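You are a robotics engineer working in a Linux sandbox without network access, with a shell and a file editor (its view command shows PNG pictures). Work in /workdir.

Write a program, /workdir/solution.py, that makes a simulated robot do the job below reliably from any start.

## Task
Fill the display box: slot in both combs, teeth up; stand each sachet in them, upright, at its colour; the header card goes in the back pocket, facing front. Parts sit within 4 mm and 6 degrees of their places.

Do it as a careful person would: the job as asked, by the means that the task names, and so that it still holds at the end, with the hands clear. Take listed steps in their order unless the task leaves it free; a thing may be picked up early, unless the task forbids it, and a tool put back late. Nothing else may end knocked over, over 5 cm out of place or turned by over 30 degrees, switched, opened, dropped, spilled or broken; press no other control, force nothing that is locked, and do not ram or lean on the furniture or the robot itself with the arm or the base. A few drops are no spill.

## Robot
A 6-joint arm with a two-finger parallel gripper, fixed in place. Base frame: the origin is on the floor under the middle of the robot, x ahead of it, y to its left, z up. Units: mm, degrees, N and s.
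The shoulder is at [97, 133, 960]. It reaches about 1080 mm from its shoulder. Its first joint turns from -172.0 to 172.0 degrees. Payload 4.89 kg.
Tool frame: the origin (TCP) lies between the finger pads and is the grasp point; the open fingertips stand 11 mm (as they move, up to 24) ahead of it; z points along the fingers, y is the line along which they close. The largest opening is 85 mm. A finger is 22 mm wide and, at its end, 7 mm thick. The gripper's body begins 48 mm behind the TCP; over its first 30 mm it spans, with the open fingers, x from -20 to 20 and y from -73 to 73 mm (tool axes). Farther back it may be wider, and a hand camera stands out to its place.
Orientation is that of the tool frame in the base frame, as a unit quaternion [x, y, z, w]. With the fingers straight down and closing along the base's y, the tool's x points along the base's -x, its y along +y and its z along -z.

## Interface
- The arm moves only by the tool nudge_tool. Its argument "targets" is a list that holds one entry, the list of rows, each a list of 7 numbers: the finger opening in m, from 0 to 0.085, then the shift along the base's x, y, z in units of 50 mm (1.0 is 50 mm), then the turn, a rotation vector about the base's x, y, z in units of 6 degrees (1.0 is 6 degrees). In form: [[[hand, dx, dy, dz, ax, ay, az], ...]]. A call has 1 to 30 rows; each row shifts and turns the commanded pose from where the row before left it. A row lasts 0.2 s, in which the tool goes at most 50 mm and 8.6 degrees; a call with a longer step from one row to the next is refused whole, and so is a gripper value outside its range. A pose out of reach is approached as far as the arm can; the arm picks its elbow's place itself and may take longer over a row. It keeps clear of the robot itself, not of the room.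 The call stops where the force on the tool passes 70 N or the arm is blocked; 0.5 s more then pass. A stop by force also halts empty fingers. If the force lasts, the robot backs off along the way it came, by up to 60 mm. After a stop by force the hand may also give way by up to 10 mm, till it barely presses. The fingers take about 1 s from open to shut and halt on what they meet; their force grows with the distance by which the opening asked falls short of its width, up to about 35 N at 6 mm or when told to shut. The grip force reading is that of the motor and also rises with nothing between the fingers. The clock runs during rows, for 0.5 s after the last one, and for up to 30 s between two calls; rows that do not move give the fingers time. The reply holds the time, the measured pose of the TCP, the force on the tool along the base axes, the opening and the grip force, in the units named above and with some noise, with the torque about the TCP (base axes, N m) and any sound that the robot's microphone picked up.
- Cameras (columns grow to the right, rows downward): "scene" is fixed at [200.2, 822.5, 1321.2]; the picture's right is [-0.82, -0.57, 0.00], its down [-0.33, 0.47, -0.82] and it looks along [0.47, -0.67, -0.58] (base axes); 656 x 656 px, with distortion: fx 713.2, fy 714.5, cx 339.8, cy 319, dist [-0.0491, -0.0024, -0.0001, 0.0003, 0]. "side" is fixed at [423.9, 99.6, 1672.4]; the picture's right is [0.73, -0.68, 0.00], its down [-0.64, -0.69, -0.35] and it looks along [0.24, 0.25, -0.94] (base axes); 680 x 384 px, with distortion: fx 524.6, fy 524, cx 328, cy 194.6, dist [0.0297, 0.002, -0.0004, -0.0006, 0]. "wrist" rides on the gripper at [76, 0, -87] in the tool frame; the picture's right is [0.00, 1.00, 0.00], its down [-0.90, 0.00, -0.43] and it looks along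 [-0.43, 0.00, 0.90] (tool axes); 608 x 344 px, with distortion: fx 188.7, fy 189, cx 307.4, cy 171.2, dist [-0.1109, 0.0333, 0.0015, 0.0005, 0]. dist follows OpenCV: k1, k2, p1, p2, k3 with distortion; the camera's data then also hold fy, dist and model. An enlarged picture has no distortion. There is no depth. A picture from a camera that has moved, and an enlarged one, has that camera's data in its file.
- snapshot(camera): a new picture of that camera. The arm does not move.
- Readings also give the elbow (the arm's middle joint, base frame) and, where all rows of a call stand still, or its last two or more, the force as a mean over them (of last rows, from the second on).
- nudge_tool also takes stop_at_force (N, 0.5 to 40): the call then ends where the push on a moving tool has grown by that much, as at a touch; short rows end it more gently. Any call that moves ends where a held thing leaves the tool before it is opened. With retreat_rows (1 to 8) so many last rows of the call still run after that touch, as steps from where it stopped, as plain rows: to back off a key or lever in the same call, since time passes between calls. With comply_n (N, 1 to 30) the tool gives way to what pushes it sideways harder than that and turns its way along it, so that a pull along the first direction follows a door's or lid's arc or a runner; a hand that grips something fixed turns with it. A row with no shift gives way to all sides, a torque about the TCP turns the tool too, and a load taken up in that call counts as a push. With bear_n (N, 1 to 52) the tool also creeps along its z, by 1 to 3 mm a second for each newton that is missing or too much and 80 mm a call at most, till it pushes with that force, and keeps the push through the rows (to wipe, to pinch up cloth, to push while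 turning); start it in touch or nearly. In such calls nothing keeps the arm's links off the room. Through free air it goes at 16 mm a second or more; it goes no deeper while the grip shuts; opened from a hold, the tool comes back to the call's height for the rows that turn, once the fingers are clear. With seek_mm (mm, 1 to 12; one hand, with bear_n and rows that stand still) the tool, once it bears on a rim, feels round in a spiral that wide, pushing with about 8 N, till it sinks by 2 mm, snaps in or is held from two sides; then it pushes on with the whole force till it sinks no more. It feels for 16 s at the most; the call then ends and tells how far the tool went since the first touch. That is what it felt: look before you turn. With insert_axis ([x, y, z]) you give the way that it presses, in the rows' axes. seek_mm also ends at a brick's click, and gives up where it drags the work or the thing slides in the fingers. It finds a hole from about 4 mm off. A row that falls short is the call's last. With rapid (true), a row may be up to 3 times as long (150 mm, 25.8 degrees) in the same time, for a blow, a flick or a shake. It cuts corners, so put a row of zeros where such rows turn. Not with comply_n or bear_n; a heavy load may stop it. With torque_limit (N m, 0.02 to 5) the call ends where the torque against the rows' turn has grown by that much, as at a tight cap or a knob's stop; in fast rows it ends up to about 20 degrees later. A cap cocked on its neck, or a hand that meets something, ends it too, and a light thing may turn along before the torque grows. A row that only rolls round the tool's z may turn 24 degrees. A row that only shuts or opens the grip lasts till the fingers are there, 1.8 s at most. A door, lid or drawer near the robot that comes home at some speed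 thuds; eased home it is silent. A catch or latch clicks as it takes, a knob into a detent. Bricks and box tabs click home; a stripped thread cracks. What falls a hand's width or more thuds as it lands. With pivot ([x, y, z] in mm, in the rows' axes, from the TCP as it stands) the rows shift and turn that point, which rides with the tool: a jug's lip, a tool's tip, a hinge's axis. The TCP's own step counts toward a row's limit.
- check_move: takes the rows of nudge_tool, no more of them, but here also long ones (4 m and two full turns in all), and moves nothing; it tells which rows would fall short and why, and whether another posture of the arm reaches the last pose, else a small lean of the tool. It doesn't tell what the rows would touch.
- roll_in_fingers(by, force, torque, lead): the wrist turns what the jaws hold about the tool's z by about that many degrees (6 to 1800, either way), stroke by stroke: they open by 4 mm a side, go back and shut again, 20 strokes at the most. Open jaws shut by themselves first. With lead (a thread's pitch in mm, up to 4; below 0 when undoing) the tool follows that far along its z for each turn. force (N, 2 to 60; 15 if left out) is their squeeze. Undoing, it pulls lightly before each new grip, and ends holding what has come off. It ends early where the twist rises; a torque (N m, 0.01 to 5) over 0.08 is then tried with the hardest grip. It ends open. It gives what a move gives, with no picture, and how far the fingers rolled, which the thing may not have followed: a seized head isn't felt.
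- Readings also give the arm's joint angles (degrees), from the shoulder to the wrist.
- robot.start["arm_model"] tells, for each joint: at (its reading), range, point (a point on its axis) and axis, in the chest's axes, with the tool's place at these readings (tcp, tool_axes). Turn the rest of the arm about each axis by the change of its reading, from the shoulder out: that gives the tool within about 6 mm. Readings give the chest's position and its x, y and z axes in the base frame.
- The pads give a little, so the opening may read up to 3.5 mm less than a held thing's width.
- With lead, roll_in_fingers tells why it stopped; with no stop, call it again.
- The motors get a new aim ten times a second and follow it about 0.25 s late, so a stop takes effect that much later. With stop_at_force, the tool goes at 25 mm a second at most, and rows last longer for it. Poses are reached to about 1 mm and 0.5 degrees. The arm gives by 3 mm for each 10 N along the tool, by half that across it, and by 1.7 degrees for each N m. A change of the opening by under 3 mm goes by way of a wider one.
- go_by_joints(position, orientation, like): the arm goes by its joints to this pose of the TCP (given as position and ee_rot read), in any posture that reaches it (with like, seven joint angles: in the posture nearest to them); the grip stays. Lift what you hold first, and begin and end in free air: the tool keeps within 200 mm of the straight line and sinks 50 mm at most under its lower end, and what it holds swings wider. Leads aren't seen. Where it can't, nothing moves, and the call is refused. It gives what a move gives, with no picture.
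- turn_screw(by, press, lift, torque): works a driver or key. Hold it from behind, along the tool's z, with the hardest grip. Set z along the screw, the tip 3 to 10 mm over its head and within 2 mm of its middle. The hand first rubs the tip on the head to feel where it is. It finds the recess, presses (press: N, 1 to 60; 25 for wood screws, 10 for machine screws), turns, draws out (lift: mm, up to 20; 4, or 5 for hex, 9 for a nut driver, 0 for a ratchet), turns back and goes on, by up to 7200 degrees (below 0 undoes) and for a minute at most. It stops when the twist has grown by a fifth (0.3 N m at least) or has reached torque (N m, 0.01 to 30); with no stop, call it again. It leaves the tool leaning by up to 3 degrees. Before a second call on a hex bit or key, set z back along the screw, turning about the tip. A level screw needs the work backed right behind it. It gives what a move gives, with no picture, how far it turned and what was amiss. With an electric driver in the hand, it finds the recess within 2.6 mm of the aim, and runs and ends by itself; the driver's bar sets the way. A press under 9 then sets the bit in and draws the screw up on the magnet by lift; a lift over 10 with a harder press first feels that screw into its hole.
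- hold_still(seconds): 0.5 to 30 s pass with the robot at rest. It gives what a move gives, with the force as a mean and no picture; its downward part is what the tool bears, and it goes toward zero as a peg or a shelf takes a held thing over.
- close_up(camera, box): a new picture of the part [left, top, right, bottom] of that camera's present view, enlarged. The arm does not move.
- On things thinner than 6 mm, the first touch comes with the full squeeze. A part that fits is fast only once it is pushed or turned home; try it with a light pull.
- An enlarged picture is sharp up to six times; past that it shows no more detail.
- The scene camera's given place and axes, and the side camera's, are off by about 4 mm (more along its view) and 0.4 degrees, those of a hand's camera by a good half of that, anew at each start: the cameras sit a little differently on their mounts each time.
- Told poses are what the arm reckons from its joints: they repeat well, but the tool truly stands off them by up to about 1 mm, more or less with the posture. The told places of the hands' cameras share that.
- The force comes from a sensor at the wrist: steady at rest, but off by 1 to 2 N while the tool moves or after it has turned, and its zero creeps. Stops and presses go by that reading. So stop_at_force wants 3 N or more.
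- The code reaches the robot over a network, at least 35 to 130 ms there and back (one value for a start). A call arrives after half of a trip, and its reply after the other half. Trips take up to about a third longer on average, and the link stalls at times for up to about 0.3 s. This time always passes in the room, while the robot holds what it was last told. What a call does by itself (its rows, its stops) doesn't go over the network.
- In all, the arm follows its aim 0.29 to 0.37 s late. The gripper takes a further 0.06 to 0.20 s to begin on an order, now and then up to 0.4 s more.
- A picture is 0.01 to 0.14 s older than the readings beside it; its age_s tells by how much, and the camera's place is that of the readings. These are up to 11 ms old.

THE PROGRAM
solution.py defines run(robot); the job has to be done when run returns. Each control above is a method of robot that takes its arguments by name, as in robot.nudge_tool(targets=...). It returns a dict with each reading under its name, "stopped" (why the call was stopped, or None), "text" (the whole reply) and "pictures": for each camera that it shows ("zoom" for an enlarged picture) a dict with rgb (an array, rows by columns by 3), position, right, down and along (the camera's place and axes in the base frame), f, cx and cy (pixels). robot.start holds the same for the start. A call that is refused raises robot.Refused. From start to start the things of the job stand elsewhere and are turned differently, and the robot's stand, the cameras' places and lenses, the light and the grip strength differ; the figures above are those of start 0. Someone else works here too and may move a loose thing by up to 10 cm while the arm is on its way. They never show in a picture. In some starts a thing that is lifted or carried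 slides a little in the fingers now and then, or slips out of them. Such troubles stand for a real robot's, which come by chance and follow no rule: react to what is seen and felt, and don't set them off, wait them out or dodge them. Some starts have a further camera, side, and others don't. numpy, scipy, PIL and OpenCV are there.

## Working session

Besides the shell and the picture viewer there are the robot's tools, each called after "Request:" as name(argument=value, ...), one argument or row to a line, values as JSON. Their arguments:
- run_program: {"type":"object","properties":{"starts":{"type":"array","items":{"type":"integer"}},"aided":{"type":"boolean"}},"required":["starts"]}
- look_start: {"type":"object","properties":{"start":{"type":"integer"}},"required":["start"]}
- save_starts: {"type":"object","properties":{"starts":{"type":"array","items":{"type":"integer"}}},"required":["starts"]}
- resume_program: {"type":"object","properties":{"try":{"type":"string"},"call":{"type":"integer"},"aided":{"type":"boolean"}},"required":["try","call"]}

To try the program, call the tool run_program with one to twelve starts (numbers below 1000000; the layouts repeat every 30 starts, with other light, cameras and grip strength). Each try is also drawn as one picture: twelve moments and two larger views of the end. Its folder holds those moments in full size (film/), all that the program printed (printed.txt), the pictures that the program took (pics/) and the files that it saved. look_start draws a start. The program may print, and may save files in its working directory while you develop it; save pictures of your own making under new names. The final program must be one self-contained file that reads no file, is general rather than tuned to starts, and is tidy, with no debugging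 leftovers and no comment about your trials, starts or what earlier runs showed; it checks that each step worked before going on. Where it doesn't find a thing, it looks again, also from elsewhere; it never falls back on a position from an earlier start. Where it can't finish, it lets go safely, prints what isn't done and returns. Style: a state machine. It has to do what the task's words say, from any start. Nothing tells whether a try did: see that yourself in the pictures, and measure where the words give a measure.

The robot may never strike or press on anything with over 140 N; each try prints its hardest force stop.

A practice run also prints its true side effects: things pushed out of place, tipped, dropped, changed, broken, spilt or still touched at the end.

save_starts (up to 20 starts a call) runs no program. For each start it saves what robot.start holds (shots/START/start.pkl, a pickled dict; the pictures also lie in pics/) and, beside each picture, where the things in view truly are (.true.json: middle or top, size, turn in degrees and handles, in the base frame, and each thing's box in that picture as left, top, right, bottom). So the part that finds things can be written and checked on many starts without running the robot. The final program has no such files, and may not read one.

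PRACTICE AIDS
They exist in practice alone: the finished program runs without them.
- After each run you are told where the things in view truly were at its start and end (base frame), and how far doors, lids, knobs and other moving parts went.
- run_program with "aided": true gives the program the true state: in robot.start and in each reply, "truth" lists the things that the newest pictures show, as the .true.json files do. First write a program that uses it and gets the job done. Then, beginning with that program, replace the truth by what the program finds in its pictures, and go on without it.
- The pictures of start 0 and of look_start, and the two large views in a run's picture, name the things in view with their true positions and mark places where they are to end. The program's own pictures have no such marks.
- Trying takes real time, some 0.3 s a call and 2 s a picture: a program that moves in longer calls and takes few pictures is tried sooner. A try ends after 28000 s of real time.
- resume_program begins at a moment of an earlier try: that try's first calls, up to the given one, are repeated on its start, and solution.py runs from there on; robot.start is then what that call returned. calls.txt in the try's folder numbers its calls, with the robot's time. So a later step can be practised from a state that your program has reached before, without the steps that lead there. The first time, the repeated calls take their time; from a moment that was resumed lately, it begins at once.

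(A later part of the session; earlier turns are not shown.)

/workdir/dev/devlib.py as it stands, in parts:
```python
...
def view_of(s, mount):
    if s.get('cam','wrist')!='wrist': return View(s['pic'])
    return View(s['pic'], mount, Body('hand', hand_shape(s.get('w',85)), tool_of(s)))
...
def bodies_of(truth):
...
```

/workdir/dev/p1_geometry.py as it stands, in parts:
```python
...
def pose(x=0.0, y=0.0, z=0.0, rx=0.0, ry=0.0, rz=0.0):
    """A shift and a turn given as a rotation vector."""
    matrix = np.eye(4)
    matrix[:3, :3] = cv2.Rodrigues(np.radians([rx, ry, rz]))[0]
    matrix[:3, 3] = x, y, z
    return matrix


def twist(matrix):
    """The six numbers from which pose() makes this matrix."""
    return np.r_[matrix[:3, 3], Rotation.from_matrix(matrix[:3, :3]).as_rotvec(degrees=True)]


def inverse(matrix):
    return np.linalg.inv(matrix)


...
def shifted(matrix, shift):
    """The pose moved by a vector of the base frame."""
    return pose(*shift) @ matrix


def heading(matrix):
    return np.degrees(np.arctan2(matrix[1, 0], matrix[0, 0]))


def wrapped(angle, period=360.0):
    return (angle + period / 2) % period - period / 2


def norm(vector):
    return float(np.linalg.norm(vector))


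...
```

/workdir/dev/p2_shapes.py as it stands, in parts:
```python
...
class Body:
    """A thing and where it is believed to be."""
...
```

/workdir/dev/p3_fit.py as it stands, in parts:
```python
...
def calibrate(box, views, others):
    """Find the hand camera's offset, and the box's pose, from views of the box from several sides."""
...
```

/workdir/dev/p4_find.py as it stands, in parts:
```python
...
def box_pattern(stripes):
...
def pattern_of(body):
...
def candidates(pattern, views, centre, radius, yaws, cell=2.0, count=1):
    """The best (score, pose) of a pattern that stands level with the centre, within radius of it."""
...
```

```bash
cd /workdir/dev; cat > t8.py <<'EOF'
from devlib import *
RUNS=['007_start0','008_start1','008_start2','008_start3','008_start4','008_start12','008_start16']
for run in RUNS:
    S=pickle.load(open(f'../runs/{run}/shots.pkl','rb'))['shots']
    mount=np.zeros(6); V=[view_of(s,mount) for s in S[:6]]
    Bs=bodies_of(S[1]['truth']); box=Bs[0]
    t=time.time()
    print(run,'box', [(z,round(c[0],2)) for z in range(640,801,20) for c in candidates(box_pattern(COLOURS),V[:1],(*box.pose[:2,3],z),250,range(0,360,6),4.0)], '%.1f'%(time.time()-t))
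    calibrate(box,[V[1]]+V[3:6],Bs[1:])
    c0=box.pose[:3,3]+[0,0,4]
    for sh,col,n in [(COMB,None,2),(CARD,None,1)]+[(SACHET,c,3) for c in COLOURS]:
        t=time.time()
        C=candidates(pattern_of(Body('',sh,None,col)),V,c0,420,range(0,180,3),2.0,n+3)
        T=[b for b in Bs if b.shape is sh and b.colour==col]; out=[]
        for sc,P in C:
            e=min((twist(inverse(b.pose)@P) if abs(wrapped(heading(P)-heading(b.pose)))<90 else twist(inverse(b.pose)@P@pose(rz=180)) for b in T),key=lambda e:norm(e[:2]))
            out.append('%.2f(%.0f %.0f %.0f)'%(sc,e[0],e[1],e[5]))
        print('   ',col or sh.size[0],'%.1fs'%(time.time()-t),*out)
EOF
python3 t8.py
```

```text
007_start0 box [(640, 0.49), (660, 0.55), (680, 0.62), (700, 0.87), (720, 0.89), (740, 0.75), (760, 0.6), (780, 0.55), (800, 0.54)] 0.5
    207.0 0.4s 0.83(-1 1 1) 0.83(1 -0 1) 0.66(20 -0 1) 0.66(-21 1 1) 0.66(22 -1 1)
    150.0 0.4s 0.31(18 2 -0) 0.29(2 2 -0) 0.29(515 -26 -75) 0.29(509 -4 -75)
    green 0.3s 0.81(0 0 2) 0.81(-1 -3 -1) 0.62(3 -1 2) 0.41(113 -175 -73) 0.39(89 -179 14) 0.39(101 -172 -16)
    yellow 0.3s 0.77(1 -0 -4) 0.71(-3 -1 2) 0.55(4 0 2) 0.39(129 -164 -79) 0.38(131 -176 -76) 0.37(103 -162 14)
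    red 0.4s 0.80(3 -1 -1) 0.70(-0 1 -1) 0.65(1 -1 2) 0.40(101 155 -88) 0.39(66 145 -1) 0.38(90 146 29)
008_start1 box [(640, 0.46), (660, 0.52), (680, 0.64), (700, 0.9), (720, 0.92), (740, 0.76), (760, 0.64), (780, 0.57), (800, 0.53)] 0.6
    207.0 0.3s 0.80(1 -0 -1) 0.79(3 -1 -1) 0.65(-17 -0 -1) 0.65(-22 3 2) 0.65(22 1 2)
    150.0 0.4s 0.46(1 0 -0) 0.36(18 0 -0) 0.33(473 56 -63) 0.33(492 13 -66)
    green 0.3s 0.93(-0 -1 -0) 0.87(-2 -3 -0) 0.70(-1 -1 -1) 0.42(146 -171 -1) 0.42(169 -167 89) 0.40(157 -159 -28)
    yellow 0.3s 0.81(-1 -1 -0) 0.81(-2 0 -1) 0.59(0 -2 2) 0.41(154 -151 2) 0.38(168 -162 89) 0.33(-37 -20 51)
    red 0.3s 0.85(-1 -1 -1) 0.84(-3 -0 -0) 0.74(-1 1 -1) 0.45(158 128 -12) 0.41(181 123 81) 0.39(169 118 24)
008_start2 box [(640, 0.51), (660, 0.54), (680, 0.66), (700, 0.89), (720, 0.94), (740, 0.83), (760, 0.66), (780, 0.58), (800, 0.53)] 0.4
    207.0 0.3s 0.83(0 -1 -0) 0.83(0 -1 -0) 0.65(23 -1 -0) 0.64(-20 -1 -0) 0.63(21 0 -0)
    150.0 0.3s 0.47(2 4 -0) 0.43(19 -19 -0) 0.34(-8 -18 -3) 0.31(-0 -70 81)
    green 0.3s 0.82(0 -0 1) 0.75(-1 -2 -2) 0.69(4 -0 1) 0.48(105 61 -77) 0.41(111 -12 -74) 0.40(93 -180 -77)
    yellow 0.3s 0.77(-2 -1 -2) 0.62(2 -1 1) 0.61(-3 -1 1) 0.41(80 -169 10) 0.39(54 189 -8) 0.39(105 -171 -83)
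    red 0.3s 0.82(-3 -1 1) 0.71(3 -1 1) 0.69(-1 -1 -2) 0.40(68 108 82) 0.39(55 102 19) 0.38(31 105 -14)
008_start3 box [(640, 0.5), (660, 0.52), (680, 0.6), (700, 0.85), (720, 0.92), (740, 0.8), (760, 0.65), (780, 0.56), (800, 0.53)] 0.5
    207.0 0.4s 0.84(1 1 -1) 0.84(-1 -0 -1) 0.68(21 1 -1) 0.66(21 1 -1) 0.66(-20 0 -1)
    150.0 0.5s 0.51(20 -19 4) 0.48(11 -0 1) 0.47(-9 0 4) 0.43(-7 -22 -2)
    green 0.5s 0.81(4 1 -1) 0.71(1 -1 -1) 0.70(-1 -2 -0) 0.59(138 52 -78) 0.47(144 -35 -72) 0.47(136 -11 -54)
    yellow 0.4s 0.75(-2 1 -3) 0.70(1 2 -0) 0.69(3 -2 -1) 0.40(82 -181 12) 0.40(41 207 -88) 0.39(69 -184 15)
    red 0.3s 0.88(1 -1 -0) 0.72(1 0 -0) 0.67(2 -0 -1) 0.40(44 118 -88) 0.38(31 108 29) 0.38(10 104 2)
008_start4 box [(640, 0.52), (660, 0.55), (680, 0.67), (700, 0.94), (720, 0.94), (740, 0.8), (760, 0.63), (780, 0.56), (800, 0.54)] 0.4
    207.0 0.3s 0.83(-2 1 1) 0.82(-2 1 1) 0.74(21 -0 1) 0.71(-23 -0 1) 0.71(21 -0 1)
    150.0 0.3s 0.71(5 0 -2) 0.54(18 -20 -2) 0.49(39 -23 -2) 0.44(-4 -18 19)
    green 0.3s 0.93(-1 -1 1) 0.81(4 1 1) 0.79(-2 -2 1) 0.46(138 19 -71) 0.46(137 35 -74) 0.46(146 -57 85)
    yellow 0.3s 0.81(1 1 1) 0.75(0 0 1) 0.74(1 1 1) 0.45(74 -196 -11) 0.40(99 204 76) 0.38(73 201 -17)
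    red 0.3s 0.83(-0 -1 1) 0.78(-3 0 1) 0.74(-2 -0 -2) 0.44(63 120 -14) 0.41(88 115 82) 0.37(-41 -4 13)
008_start12 box [(640, 0.48), (660, 0.55), (680, 0.66), (700, 0.95), (720, 0.97), (740, 0.86), (760, 0.67), (780, 0.58), (800, 0.53)] 0.6
    207.0 0.3s 0.80(1 1 -1) 0.75(1 1 -1) 0.66(21 1 -1) 0.66(23 0 -1) 0.66(-20 -0 -1)
    150.0 0.4s 0.64(2 1 -1) 0.50(24 -13 2) 0.46(43 -12 2) 0.38(71 -14 -1)
    green 0.3s 0.86(-0 -0 1) 0.80(1 -1 1) 0.76(-2 -1 0) 0.44(-28 -1 -6) 0.44(67 130 -60) 0.42(77 114 -54)
    yellow 0.3s 0.85(-3 1 0) 0.71(2 -1 1) 0.41(199 -112 36) 0.40(49 206 4) 0.38(72 219 -86) 0.35(10 211 -86)
    red 0.3s 0.83(-3 0 0) 0.82(-3 -1 0) 0.72(1 0 -2) 0.41(78 131 -86) 0.39(51 129 -2) 0.38(66 125 37)
008_start16 box [(640, 0.46), (660, 0.52), (680, 0.63), (700, 0.91), (720, 0.97), (740, 0.84), (760, 0.63), (780, 0.57), (800, 0.53)] 0.4
    207.0 0.3s 0.91(-1 -0 -0) 0.89(0 -1 -0) 0.73(-22 -1 -0) 0.72(21 -0 -0) 0.71(21 -1 -0)
    150.0 0.3s 0.65(3 0 1) 0.45(16 -12 1) 0.42(39 -12 1) 0.41(-38 -1 4)
    green 0.3s 0.91(0 -0 1) 0.83(-2 -1 1) 0.76(-2 -2 0) 0.51(-30 -0 -5) 0.49(106 -26 -84) 0.43(66 122 -65)
    yellow 0.3s 0.79(0 -2 1) 0.71(-2 -1 3) 0.63(1 1 0) 0.45(18 232 22) 0.39(44 231 -65) 0.36(-13 209 -68)
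    red 0.3s 0.95(2 -0 0) 0.82(-1 -0 1) 0.74(-0 1 0) 0.45(83 -159 9) 0.43(107 -153 -81) 0.35(46 -163 -81)
```

```bash
cd /workdir/dev; cat > p5_arm.py <<'EOF'
# ---------------------------------------------------------------- the arm

SHOULDER, WRIST_LENGTH, WRIST_OFFSET, WRIST_LINK = np.array([60.0, 0.0, 960.0]), 242.0, 133.0, 100.0
MAX_STRETCH, MAX_ROLL = 806.0, 165.0
DOWN = pose(ry=180)


def pointing(yaw, pitch=0.0):
    """Fingers down, the camera looking along yaw; pitch swings the fingers that way too."""
    return pose(rz=yaw) @ pose(ry=-pitch) @ DOWN


def posture(tool):
    """How far upper arm and forearm stretch for this pose, and the first and last joint's angles."""
    wrist = tool[:3, 3] - WRIST_LENGTH * tool[:3, 2] - SHOULDER
    first = np.arctan2(wrist[1], wrist[0]) - np.arcsin(min(1.0, WRIST_OFFSET / norm(wrist[:2])))
    side = np.array([-np.sin(first), np.cos(first), 0.0])
    link = np.cross(tool[:3, 2], side)
    link /= norm(link)
    last = np.arctan2(link @ tool[:3, 1], -link @ tool[:3, 0])
    return norm(wrist - WRIST_OFFSET * side - WRIST_LINK * link), np.degrees(first), np.degrees(last)
EOF
cat > t9.py <<'EOF'
from devlib import *
import json
print(posture(shifted(pointing(0),(560.5,0,1070))))
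for s in range(30):
    T={t['name']:t for f in glob.glob(f'../shots/{s}/pics/*.true.json') for t in json.load(open(f))['things']}
    b,c=T['display box'],T['header card']
    B=pose(*b['centre'][:2],720,0,0,b['yaw']); C=pose(*c['centre'][:2],724,0,0,c['yaw'])
    def best(P,maxp,tilt=0):
        r=[]
        for u in (-55,-30,0,30,55):
            for ph in range(-maxp,maxp+1,5):
                G=pose(u,0,132)@pointing(0,ph)
                r.append((round(posture(P@pose(rx=tilt)@G)[0]),u,ph))
        return min(r)
    D=B@pose(0,61.5,4)
    print(s,'pick',[best(shifted(C,(0,0,30)),m) for m in (0,30,45,60)],'| hover',[best(shifted(D,(0,0,50)),m) for m in (0,45,60)],'seat',best(D,45),'lean5',best(shifted(D,(0,0,28)),45,5),best(shifted(D,(0,0,28)),60,5), 'top lean 8',best(shifted(D,(0,0,105)),60,8))
EOF
python3 t9.py
```

```text
(519.8213286660465, np.float64(-15.41058754402653), np.float64(-15.410587544026532))
0 pick [(680, 55, 0), (657, 55, -30), (651, 0, -45), (647, -55, -60)] | hover [(713, -55, 0), (678, -55, 45), (674, -55, 55)] seat (672, -55, 45) lean5 (649, -55, 40) (649, -55, 40) top lean 8 (645, -55, 50)
1 pick [(681, 55, 0), (661, 55, -30), (656, -30, -45), (651, -55, -60)] | hover [(822, -55, 0), (788, -55, 45), (784, -55, 60)] seat (783, -55, 45) lean5 (760, -55, 40) (760, -55, 40) top lean 8 (755, -55, 45)
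2 pick [(765, 0, 0), (761, -55, -30), (761, -55, -35), (761, -55, -35)] | hover [(788, -55, 0), (757, -55, 45), (753, -30, 60)] seat (752, -55, 45) lean5 (729, -55, 40) (729, -55, 40) top lean 8 (724, -55, 50)
3 pick [(732, 55, 0), (727, -55, -30), (725, -55, -45), (725, -55, -45)] | hover [(727, -55, 0), (697, -55, 45), (693, -30, 60)] seat (692, -55, 45) lean5 (668, -55, 40) (668, -55, 40) top lean 8 (664, -30, 50)
4 pick [(688, -55, 0), (643, -55, 30), (629, -55, 45), (625, -55, 55)] | hover [(803, -55, 0), (759, -55, 45), (754, -55, 60)] seat (754, -55, 45) lean5 (732, -55, 45) (731, -55, 50) top lean 8 (726, -55, 50)
5 pick [(779, -55, 0), (759, -55, 30), (753, -55, 45), (751, -55, 55)] | hover [(867, -55, 0), (829, -55, 45), (824, -55, 60)] seat (824, -55, 45) lean5 (801, -55, 45) (801, -55, 45) top lean 8 (795, -55, 50)
6 pick [(714, -55, 0), (700, -55, 30), (694, 0, 45), (691, 30, 60)] | hover [(808, -55, 0), (777, -55, 45), (773, -55, 60)] seat (772, -55, 45) lean5 (748, -55, 40) (748, -55, 40) top lean 8 (743, -55, 50)
7 pick [(635, -30, 0), (628, 55, 30), (627, 55, 40), (627, 55, 40)] | hover [(717, -55, 0), (689, -30, 45), (685, -30, 60)] seat (683, -30, 45) lean5 (660, -55, 40) (660, -55, 40) top lean 8 (656, -30, 50)
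8 pick [(705, 0, 0), (700, 55, 30), (700, 55, 30), (700, 55, 30)] | hover [(729, -55, 0), (647, -55, 45), (641, -55, 55)] seat (643, -55, 45) lean5 (622, -55, 45) (621, -55, 50) top lean 8 (614, -55, 55)
9 pick [(651, -55, 0), (620, -55, 30), (611, -55, 45), (608, -55, 55)] | hover [(728, -55, 0), (687, -55, 45), (682, -55, 60)] seat (682, -55, 45) lean5 (659, -55, 45) (659, -55, 45) top lean 8 (654, -55, 50)
10 pick [(713, -55, 0), (705, 30, 30), (701, 55, 45), (700, 55, 50)] | hover [(752, -55, 0), (734, 55, 45), (730, 55, 60)] seat (729, 30, 45) lean5 (705, 30, 40) (705, 30, 40) top lean 8 (701, 55, 45)
11 pick [(817, -30, 0), (811, 55, 30), (810, 55, 35), (810, 55, 35)] | hover [(849, -55, 0), (826, -30, 45), (822, 0, 60)] seat (821, -30, 45) lean5 (797, -30, 40) (797, -30, 40) top lean 8 (792, -30, 45)
12 pick [(720, 55, 0), (714, -55, -30), (710, -55, -45), (710, -55, -50)] | hover [(781, -55, 0), (744, -55, 45), (739, -55, 60)] seat (739, -55, 45) lean5 (716, -55, 40) (716, -55, 40) top lean 8 (711, -55, 45)
13 pick [(812, -55, 0), (805, 30, 30), (801, 55, 45), (800, 55, 55)] | hover [(885, -55, 0), (821, -55, 45), (816, -55, 55)] seat (817, -55, 45) lean5 (795, -55, 45) (794, -55, 50) top lean 8 (788, -55, 50)
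14 pick [(667, -55, 0), (620, -55, 30), (605, -55, 45), (601, -55, 55)] | hover [(744, -55, 0), (713, -55, 45), (709, -55, 60)] seat (708, -55, 45) lean5 (684, -55, 40) (684, -55, 40) top lean 8 (680, -55, 50)
15 pick [(775, 55, 0), (770, -55, -30), (768, -55, -45), (768, -55, -50)] | hover [(812, -55, 0), (754, -55, 45), (748, -55, 60)] seat (750, -55, 45) lean5 (727, -55, 45) (727, -55, 45) top lean 8 (720, -55, 55)
16 pick [(737, -55, 0), (730, 55, 30), (727, 55, 45), (726, 55, 50)] | hover [(691, 55, 0), (624, 55, -45), (619, 55, -60)] seat (619, 55, -45) lean5 (646, 55, -45) (637, 55, -60) top lean 8 (654, 55, -60)
17 pick [(675, 55, 0), (665, 0, -30), (659, -55, -45), (657, -55, -55)] | hover [(703, -55, 0), (677, -30, 45), (672, 0, 60)] seat (671, -30, 45) lean5 (648, -55, 40) (648, -55, 40) top lean 8 (644, 0, 50)
18 pick [(828, 55, 0), (821, -30, -30), (817, -55, -45), (816, -55, -55)] | hover [(849, -55, 0), (827, -30, 45), (823, 0, 60)] seat (822, -30, 45) lean5 (799, -55, 30) (799, -55, 30) top lean 8 (793, 0, 50)
19 pick [(784, -30, 0), (778, 55, 30), (775, 55, 45), (775, 55, 45)] | hover [(775, -55, 0), (739, -55, 45), (734, -55, 60)] seat (734, -55, 45) lean5 (710, -55, 45) (710, -55, 45) top lean 8 (706, -55, 45)
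20 pick [(737, -55, 0), (718, -55, 30), (713, -55, 45), (710, -30, 60)] | hover [(823, -55, 0), (776, -55, 45), (771, -55, 60)] seat (772, -55, 45) lean5 (749, -55, 45) (748, -55, 50) top lean 8 (743, -55, 50)
21 pick [(770, -55, 0), (744, -55, 30), (736, -55, 45), (734, -55, 55)] | hover [(818, -55, 0), (780, -55, 45), (775, -55, 60)] seat (775, -55, 45) lean5 (752, -55, 45) (752, -55, 45) top lean 8 (746, -55, 50)
22 pick [(732, -55, 0), (718, -30, 30), (713, 0, 45), (710, 30, 55)] | hover [(824, -55, 0), (787, -55, 45), (782, -55, 60)] seat (782, -55, 45) lean5 (759, -55, 40) (759, -55, 40) top lean 8 (753, -55, 50)
23 pick [(681, -55, 0), (643, -55, 30), (632, -55, 45), (628, -55, 55)] | hover [(781, -55, 0), (741, -55, 45), (736, -55, 60)] seat (736, -55, 45) lean5 (713, -55, 45) (713, -55, 45) top lean 8 (708, -55, 50)
24 pick [(774, -55, 0), (765, 30, 30), (760, 55, 45), (758, 55, 55)] | hover [(798, -55, 0), (767, -55, 45), (763, -55, 60)] seat (762, -55, 45) lean5 (738, -55, 40) (738, -55, 40) top lean 8 (733, -55, 50)
25 pick [(775, 55, 0), (765, 0, -30), (760, -55, -45), (757, -55, -60)] | hover [(769, -55, 0), (744, -30, 45), (740, 0, 60)] seat (739, -30, 45) lean5 (715, -30, 40) (715, -30, 40) top lean 8 (711, -30, 45)
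26 pick [(710, 55, 0), (695, 55, -30), (690, -30, -45), (686, -55, -60)] | hover [(738, -55, 0), (682, -55, 45), (677, -55, 55)] seat (677, -55, 45) lean5 (655, -55, 45) (654, -55, 50) top lean 8 (649, -55, 50)
27 pick [(672, 55, 0), (657, 30, -30), (651, -30, -45), (647, -55, -60)] | hover [(707, -55, 0), (676, -55, 45), (671, -30, 60)] seat (670, -55, 45) lean5 (647, -55, 40) (647, -55, 40) top lean 8 (643, -55, 50)
28 pick [(781, 55, 0), (776, -55, -30), (773, -55, -45), (773, -55, -50)] | hover [(786, -55, 0), (760, -30, 45), (757, -30, 60)] seat (755, -30, 45) lean5 (732, -55, 35) (732, -55, 35) top lean 8 (727, -30, 50)
29 pick [(657, 55, 0), (630, 55, -30), (622, 30, -45), (618, -30, -60)] | hover [(707, -55, 0), (684, 0, 45), (680, 0, 60)] seat (678, 0, 45) lean5 (655, -30, 40) (655, -30, 40) top lean 8 (651, 0, 50)
```

```bash
cd /workdir/dev; python3 - <<'EOF'
import pickle,numpy as np
from scipy.spatial.transform import Rotation as R
d=pickle.load(open('../runs/008_start1/shots.pkl','rb'))
print({k:(v if k not in('pictures','truth','arm_model','text') else '..') for k,v in d['start'].items()})
print(d['start']['text'][:1500])
w=d['start']['pictures']['wrist']; print({k:v for k,v in w.items() if k!='rgb'}, w['rgb'].shape)
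for s in d['shots'][5:9]:
    p=s['pic']; Rt=R.from_quat(s['q']).as_matrix(); print({k:v for k,v in p.items() if k!='rgb'}, p['rgb'].shape); print(Rt.T@np.array([p['right'],p['down'],p['along']]).T, Rt.T@(p['position']-s['p']))
EOF
grep -h "stopped\|reach" ../runs/008_start*/printed.txt | grep -v "changed by as much" | cut -c1-420 | head -12
```

```text
{'stopped': None, 'text': '..', 'time_s': 0.0, 'position': [528.6, 186.8, 1044.3], 'ee_rot': [0.0, 1.0, 0.0, 0.0], 'contact_force': [0.0, 0.0, 0.0], 'torque': [0.0, 0.0, 0.0], 'gripper_width': 85.3, 'finger_force': 0.0, 'joint angles': [6.4, 0.9, 0.0, 103.6, 104.6, 90.0, 6.3], 'elbow': [66.1, 8.1, 1384.9], 'chest position': [-0.1, 0.1, 960.0], 'chest axes': [[1.0, 0.0, 0.0], [0.0, 1.0, 0.0], [0.0, 0.0, 1.0]], 'truth': '..', 'pictures': '..', 'arm_model': '..'}
time_s: 0.0
position: [528.6, 186.8, 1044.3]
ee_rot: [0.0, 1.0, 0.0, 0.0]
contact_force: [0.0, 0.0, 0.0]
torque: [0.0, 0.0, 0.0]
gripper_width: 85.3
finger_force: 0.0
joint angles: [6.4, 0.9, 0.0, 103.6, 104.6, 90.0, 6.3]
elbow: [66.1, 8.1, 1384.9]
chest position: [-0.1, 0.1, 960.0]
chest axes: [[1.0, 0.0, 0.0], [0.0, 1.0, 0.0], [0.0, 0.0, 1.0]]
{'position': array([ 452.6,  186.9, 1131.2]), 'right': array([ 1.0e-04,  1.0e+00, -3.1e-03]), 'down': array([0.9027, 0.0012, 0.4302]), 'along': array([ 0.4302, -0.0027, -0.9027]), 'f': 188.7, 'cx': 307.4, 'cy': 171.2, 'fy': 189.0, 'dist': array([-0.1109,  0.0333,  0.0015,  0.0005,  0.    ]), 'model': 'radial', 'age_s': 0.119} (344, 608, 3)
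{'position': array([ 801.7,  418.2, 1006.4]), 'right': array([ 0.7316,  0.6818, -0.0017]), 'down': array([ 0.6146, -0.6584,  0.4346]), 'along': array([ 0.2952, -0.3189, -0.9006]), 'f': 223.0, 'cx': 303.8, 'cy': 222.4, 'age_s': 0.137} (346, 608, 3)
[[ 2.02158595e-04 -9.02610877e-01 -4.30529334e-01]
 [ 1.00004526e+00  8.16975187e-04 -1.15830306e-03]
 [ 1.46112369e-03 -4.30573822e-01  9.02531861e-01]] [ 75.87962794  -0.17569381 -87.23967673]
{'position': array([646. , 302.8, 903.8]), 'right': array([0.6956, 0.7185, 0.0037]), 'down': array([ 0.6464, -0.6281,  0.4332]), 'along': array([ 0.3135, -0.299 , -0.9013]), 'f': 223.0, 'cx': 303.8, 'cy': 162.6, 'age_s': 0.141} (346, 608, 3)
[[-3.93180154e-04 -9.01126624e-01 -4.33570279e-01]
 [ 1.00005416e+00  7.27148577e-04 -2.62020993e-03]
 [ 2.61246565e-03 -4.33560941e-01  9.01129784e-01]] [ 76.21330448  -0.23944982 -86.77306543]
{'position': array([646.9, 304.8, 967.3]), 'right': array([ 0.6958,  0.7182, -0.0032]), 'down': array([ 0.6488, -0.6266,  0.4317]), 'along': array([ 0.3081, -0.3025, -0.902 ]), 'f': 378.2, 'cx': 301.9, 'cy': 283.3, 'age_s': 0.129} (346, 608, 3)
[[ 1.10932282e-03 -9.02301535e-01 -4.31092932e-01]
 [ 9.99978038e-01  1.61084294e-03 -7.29914281e-04]
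 [ 1.34651776e-03 -4.31025794e-01  9.02327109e-01]] [ 75.67916931  -0.5308778  -87.35606162]
{'position': array([800.3, 458. , 909. ]), 'right': array([ 0.7296,  0.6839, -0.005 ]), 'down': array([ 0.6173, -0.6553,  0.4353]), 'along': array([ 0.2945, -0.3207, -0.9002]), 'f': 207.3, 'cx': 303.4, 'cy': 206.9, 'age_s': 0.118} (346, 608, 3)
[[-1.35801059e-03 -9.01749324e-01 -4.32293233e-01]
 [ 1.00002700e+00 -2.59098625e-04 -2.46393799e-03]
 [ 2.12756428e-03 -4.32217029e-01  9.01695775e-01]] [ 75.91109045   0.29103923 -87.0615394 ]
  go  [ 919.7  234.4 1020. ] err [-30.5  31.1  -0.5] [-0.06 -0.15  0.07] F [-1.9, 0.6, 1.1] w 85.3 0.2 None 9.3 ['out of reach, approached as far as the arm can: row 4 (row 4: joint 3 at its end (1 is at the shoulder); short by 9.0 mm and 0.0 degrees)']
  go carry [873.  435.9 980. ] err [-53.3  20.1  -0.4] [ 0.22 -0.35 -3.67] F [4.1, -1.2, -1.4] w 2.7 19.2 None 378.5 ['out of reach, approached as far as the arm can: row 6 (row 6: joint 3 at its end (1 is at the shoulder); short by 21.0 mm and 1.0 degrees)']
  go low [873.  435.9 920. ] err [-47.9  17.1  51.9] [ 0.28 -0.5  -2.44] F [4.5, -1.2, -1.0] w 2.7 19.0 None 379.6 ['out of reach, approached as far as the arm can: row 1 (row 1: joint 3 at its end (1 is at the shoulder); short by 18.0 mm and 2.0 degrees)']
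  go  trim 47.9 -17.1 [873.  435.9 971.9] err [-45.8  15.   -1.1] [ 0.28 -0.5  -2.03] F [4.4, -1.2, -1.4] w 2.7 19.0 None 380.9 ['out of reach, approached as far as the arm can: row 1 (row 1: joint 3 at its end (1 is at the shoulder); short by 23.0 mm and 2.0 degrees)']
  go  trim 45.8 -15.0 [873.  435.9 970.8] err [-44.7  13.7   0. ] [ 0.39 -0.54 -2.03] F [4.0, -0.9, -1.9] w 2.7 19.0 None 382.0 ['out of reach, approached as far as the arm can: row 1 (row 1: joint 3 at its end (1 is at the shoulder); short by 22.0 mm and 2.0 degrees)']
  go  trim 44.7 -13.7 [873.  435.9 970.8] err [-42.6  11.7  -0.3] [ 0.45 -0.69 -1.41] F [4.0, -0.8, -1.6] w 2.7 19.1 None 383.0 ['out of reach, approached as far as the arm can: row 1 (row 1: joint 3 at its end (1 is at the shoulder); short by 21.0 mm and 2.0 degrees)']
  go leave [831.2 447.5 998.9] err [ -3.   -0.4 -33.9] [-0.05 -0.11 -0.13] F [-0.3, 0.3, -0.2] w 13.9 0.1 None 387.9 ['out of reach, approached as far as the arm can: row 2 (row 2: joint 3 at its end (1 is at the shoulder); short by 17.0 mm and 0.0 degrees)']
  go  [ 894.4  355.5 1020. ] err [-63.2  48.5  -0.6] [ 0.31 -0.11 -0.05] F [-1.0, 1.2, 2.5] w 85.0 0.1 None 7.4 ['out of reach, approached as far as the arm can: row 3 (row 3: joint 3 at its end (1 is at the shoulder); short by 12.0 mm and 0.0 degrees)']
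  go  [1028.3  250.8 1020. ] err [-193.3  148.3   -0.5] [ 0.41 -0.31 -0.05] F [-1.3, 1.0, 2.3] w 85.0 0.2 None 9.5 ['out of reach, approached as far as the arm can: row 1 (row 1: joint 3 at its end (1 is at the shoulder); short by 30.0 mm and 0.0 degrees)']
  go  [937.5 410.6 920. ] err [-100.3  -11.3   95.2] [ 0.41 -0.31 -0.05] F [-2.1, 0.9, 2.1] w 85.0 0.0 None 10.6 ['out of reach, approached as far as the arm can: row 1 (row 1: joint 3 at its end (1 is at the shoulder); short by 32.0 mm and 1.0 degrees)']
  go  [895.4 405.5 920. ] err [-53.5  -6.6  83.9] [  0.55  -0.32 -79.74] F [-1.8, 1.1, 3.2] w 85.0 0.2 None 11.9 ['out of reach, approached as far as the arm can: row 2 (row 2: joint 3 at its end (1 is at the shoulder); short by 5.0 mm and 3.0 degrees)']
  go  [ 904.  336. 1020.] err [-55.6  33.6  -0.3] [ 0.11 -0.2  -0.  ] F [-1.5, 0.9, -0.5] w 85.0 0.0 None 8.0 ['out of reach, approached as far as the arm can: row 4 (row 4: joint 3 at its end (1 is at the shoulder); short by 32.0 mm and 0.0 degrees)']
```

```bash
cd /workdir/dev; python3 - <<'EOF'
import pickle,numpy as np
from scipy.spatial.transform import Rotation as R
S=set()
for s in range(40):
    d=pickle.load(open(f'../shots/{s}/start.pkl','rb')); w=d['pictures']['wrist']; Rt=R.from_quat(d['ee_rot']).as_matrix()
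    print(s,np.round(Rt.T@(w['position']-d['position'])),w['f'],w['rgb'].shape,d['position'],d['ee_rot'],d['joint angles'][-1],list(d['pictures']),d['pictures']['scene']['model'],d['chest position'])
EOF
```

```text
0 [ 76.   0. -87.] 188.7 (344, 608, 3) [560.5, -0.1, 1070.4] [0.0, 1.0, 0.0, 0.0] -15.5 ['scene', 'wrist', 'side'] radial [-0.1, -0.1, 960.1]
1 [ 76.   0. -87.] 188.7 (344, 608, 3) [528.6, 186.8, 1044.3] [0.0, 1.0, 0.0, 0.0] 6.3 ['scene', 'wrist', 'side'] radial [-0.1, 0.1, 960.0]
2 [ 75.   0. -87.] 188.7 (344, 608, 3) [191.0, 424.4, 1014.3] [0.0, 1.0, 0.0, 0.001] 55.3 ['scene', 'wrist', 'side'] radial [0.1, -0.1, 959.8]
3 [ 76.   0. -87.] 188.7 (344, 608, 3) [579.9, -30.4, 967.2] [0.0, 1.0, 0.0, 0.0] -18.3 ['scene', 'wrist', 'side'] radial [0.0, 0.1, 960.0]
4 [ 76.   0. -87.] 188.7 (344, 608, 3) [204.1, 431.8, 1057.3] [0.001, 1.0, 0.0, -0.001] 54.5 ['scene', 'wrist', 'side'] radial [-0.0, -0.1, 960.1]
5 [ 76.  -0. -87.] 188.7 (344, 608, 3) [372.9, 224.6, 1003.6] [0.0, 1.0, 0.0, 0.0] 15.3 ['scene', 'wrist', 'side'] radial [0.1, 0.1, 960.0]
6 [ 76.  -0. -87.] 188.7 (344, 608, 3) [424.7, 229.2, 998.5] [0.001, 1.0, 0.0, -0.001] 14.1 ['scene', 'wrist', 'side'] radial [-0.1, 0.0, 960.0]
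7 [ 76.   0. -87.] 188.7 (344, 608, 3) [166.4, 458.6, 1066.5] [0.0, 1.0, 0.0, 0.0] 60.4 ['scene', 'wrist', 'side'] radial [-0.1, 0.1, 960.0]
8 [ 75.  -0. -87.] 188.7 (344, 608, 3) [494.3, -91.8, 1023.8] [0.0, 1.0, 0.0, 0.0] -29.5 ['scene', 'wrist', 'side'] radial [-0.0, -0.1, 960.2]
9 [ 76.   0. -87.] 188.7 (344, 608, 3) [394.6, 265.8, 1025.5] [0.0, 1.0, 0.001, 0.0] 20.1 ['scene', 'wrist', 'side'] radial [0.0, -0.2, 960.0]
10 [ 76.   0. -87.] 188.7 (344, 608, 3) [504.9, 360.8, 1007.3] [-0.001, 1.0, 0.0, 0.0] 25.5 ['scene', 'wrist', 'side'] radial [0.2, -0.1, 960.1]
11 [ 76.   0. -87.] 188.7 (344, 608, 3) [526.2, 194.1, 972.6] [0.0, 1.0, 0.0, 0.0] 7.2 ['scene', 'wrist', 'side'] radial [-0.1, 0.2, 960.1]
12 [ 76.   0. -87.] 188.7 (344, 608, 3) [502.2, 248.4, 989.6] [0.0, 1.0, 0.0, 0.0] 14.0 ['scene', 'wrist', 'side'] radial [-0.2, -0.1, 960.0]
13 [ 76.  -0. -87.] 188.7 (344, 608, 3) [219.3, 384.1, 1032.6] [0.0, 1.0, -0.001, -0.001] 48.7 ['scene', 'wrist', 'side'] radial [-0.1, 0.1, 960.1]
14 [ 76.  -0. -87.] 188.7 (344, 608, 3) [278.7, 361.5, 1073.9] [0.0, 1.0, 0.0, 0.0] 40.3 ['scene', 'wrist', 'side'] radial [0.2, 0.0, 960.1]
15 [ 76.   0. -87.] 188.7 (344, 608, 3) [560.0, 12.0, 1068.1] [0.0, 1.0, 0.0, -0.001] -14.2 ['scene', 'wrist', 'side'] radial [0.0, 0.1, 960.0]
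16 [ 76.   0. -87.] 188.7 (344, 608, 3) [345.9, 277.9, 984.4] [0.0, 1.0, 0.0, -0.001] 24.5 ['scene', 'wrist', 'side'] radial [-0.1, -0.1, 960.2]
17 [ 76.  -0. -87.] 188.7 (344, 608, 3) [339.9, 428.4, 986.4] [-0.001, 1.0, 0.0, 0.0] 41.6 ['scene', 'wrist', 'side'] radial [-0.1, 0.2, 960.0]
18 [ 76.  -0. -87.] 188.7 (344, 608, 3) [315.6, 494.9, 1005.2] [0.0, 1.0, 0.0, 0.0] 48.8 ['scene', 'wrist', 'side'] radial [-0.0, -0.1, 960.0]
19 [ 76.   0. -87.] 188.7 (344, 608, 3) [121.2, 481.1, 1041.3] [0.0, 1.0, 0.001, 0.0] 66.7 ['scene', 'wrist', 'side'] radial [0.1, -0.1, 959.9]
20 [ 76.  -0. -87.] 188.7 (344, 608, 3) [518.0, -102.9, 1038.8] [-0.001, 1.0, 0.0, 0.0] -29.3 ['scene', 'wrist', 'side'] radial [-0.0, -0.0, 960.0]
21 [ 76.   0. -87.] 188.7 (344, 608, 3) [612.4, -102.3, 969.1] [-0.001, 1.0, 0.0, 0.0] -24.4 ['scene', 'wrist', 'side'] radial [0.0, -0.1, 960.1]
22 [ 75.  -0. -87.] 188.7 (344, 608, 3) [594.1, 171.7, 1072.1] [0.0, 1.0, 0.0, 0.001] 4.0 ['scene', 'wrist', 'side'] radial [0.0, -0.0, 960.1]
23 [ 76.   0. -87.] 188.7 (344, 608, 3) [507.5, -155.6, 1021.6] [0.0, 1.0, 0.0, 0.0] -35.6 ['scene', 'wrist', 'side'] radial [0.1, -0.1, 960.0]
24 [ 76.   1. -87.] 188.7 (344, 608, 3) [441.3, 299.7, 1065.4] [-0.001, 1.0, 0.0, 0.0] 22.1 ['scene', 'wrist', 'side'] radial [0.2, -0.0, 959.9]
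25 [ 76.   0. -87.] 188.7 (344, 608, 3) [153.8, 463.6, 1047.6] [0.001, 1.0, 0.0, 0.0] 62.1 ['scene', 'wrist', 'side'] radial [0.1, 0.0, 959.8]
26 [ 76.  -0. -87.] 188.7 (344, 608, 3) [423.3, 206.7, 1050.9] [0.0, 1.0, 0.0, 0.0] 10.9 ['scene', 'wrist', 'side'] radial [-0.0, -0.0, 960.1]
27 [ 76.  -0. -87.] 188.7 (344, 608, 3) [132.3, 515.2, 967.0] [0.0, 1.0, 0.0, 0.0] 67.1 ['scene', 'wrist', 'side'] radial [-0.0, -0.1, 960.0]
28 [ 75.   0. -87.] 188.7 (344, 608, 3) [131.2, 576.6, 1058.2] [-0.002, 1.0, 0.0, 0.0] 69.4 ['scene', 'wrist', 'side'] radial [-0.1, 0.0, 960.1]
29 [ 76.   0. -87.] 188.7 (344, 608, 3) [448.9, 366.7, 1016.6] [0.0, 1.0, 0.0, 0.0] 28.8 ['scene', 'wrist', 'side'] radial [0.2, 0.1, 960.1]
30 [ 76.   0. -87.] 188.7 (344, 608, 3) [324.0, 316.2, 1035.4] [0.0, 1.0, 0.0, 0.0] 31.2 ['scene', 'wrist', 'side'] radial [-0.1, -0.0, 959.9]
31 [ 76.  -0. -87.] 188.7 (344, 608, 3) [460.6, -7.7, 1005.6] [-0.001, 1.0, 0.0, 0.001] -20.7 ['scene', 'wrist', 'side'] radial [0.1, -0.0, 960.1]
32 [ 76.   0. -87.] 188.7 (344, 608, 3) [498.3, 388.4, 1018.2] [0.0, 1.0, -0.001, 0.0] 28.3 ['scene', 'wrist', 'side'] radial [0.1, 0.1, 960.1]
33 [ 76.   0. -87.] 188.7 (344, 608, 3) [296.8, 469.6, 973.0] [0.0, 1.0, 0.001, 0.0] 48.5 ['scene', 'wrist', 'side'] radial [-0.2, 0.1, 960.1]
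34 [ 76.   0. -87.] 188.7 (344, 608, 3) [434.0, 196.5, 1034.2] [-0.001, 1.0, 0.0, 0.0] 9.2 ['scene', 'wrist', 'side'] radial [-0.1, -0.2, 960.1]
35 [ 76.  -0. -87.] 188.7 (344, 608, 3) [340.9, 504.8, 1057.3] [0.0, 1.0, 0.0, 0.0] 47.5 ['scene', 'wrist', 'side'] radial [0.0, -0.1, 960.2]
36 [ 76.   0. -87.] 188.7 (344, 608, 3) [560.2, 5.0, 1045.0] [-0.001, 1.0, 0.0, 0.001] -15.0 ['scene', 'wrist', 'side'] radial [0.0, 0.0, 960.0]
37 [ 76.   0. -87.] 188.7 (344, 608, 3) [266.5, 360.6, 1052.0] [-0.001, 1.0, -0.001, -0.001] 41.3 ['scene', 'wrist', 'side'] radial [0.0, -0.1, 959.9]
38 [ 76.   0. -87.] 188.7 (344, 608, 3) [363.6, 374.7, 1028.5] [0.0, 1.0, 0.0, 0.0] 34.9 ['scene', 'wrist', 'side'] radial [0.0, 0.0, 960.1]
39 [ 76.   0. -87.] 188.7 (344, 608, 3) [614.8, 23.0, 1065.3] [0.001, 1.0, 0.001, 0.0] -11.6 ['scene', 'wrist', 'side'] radial [-0.2, 0.1, 960.0]
```

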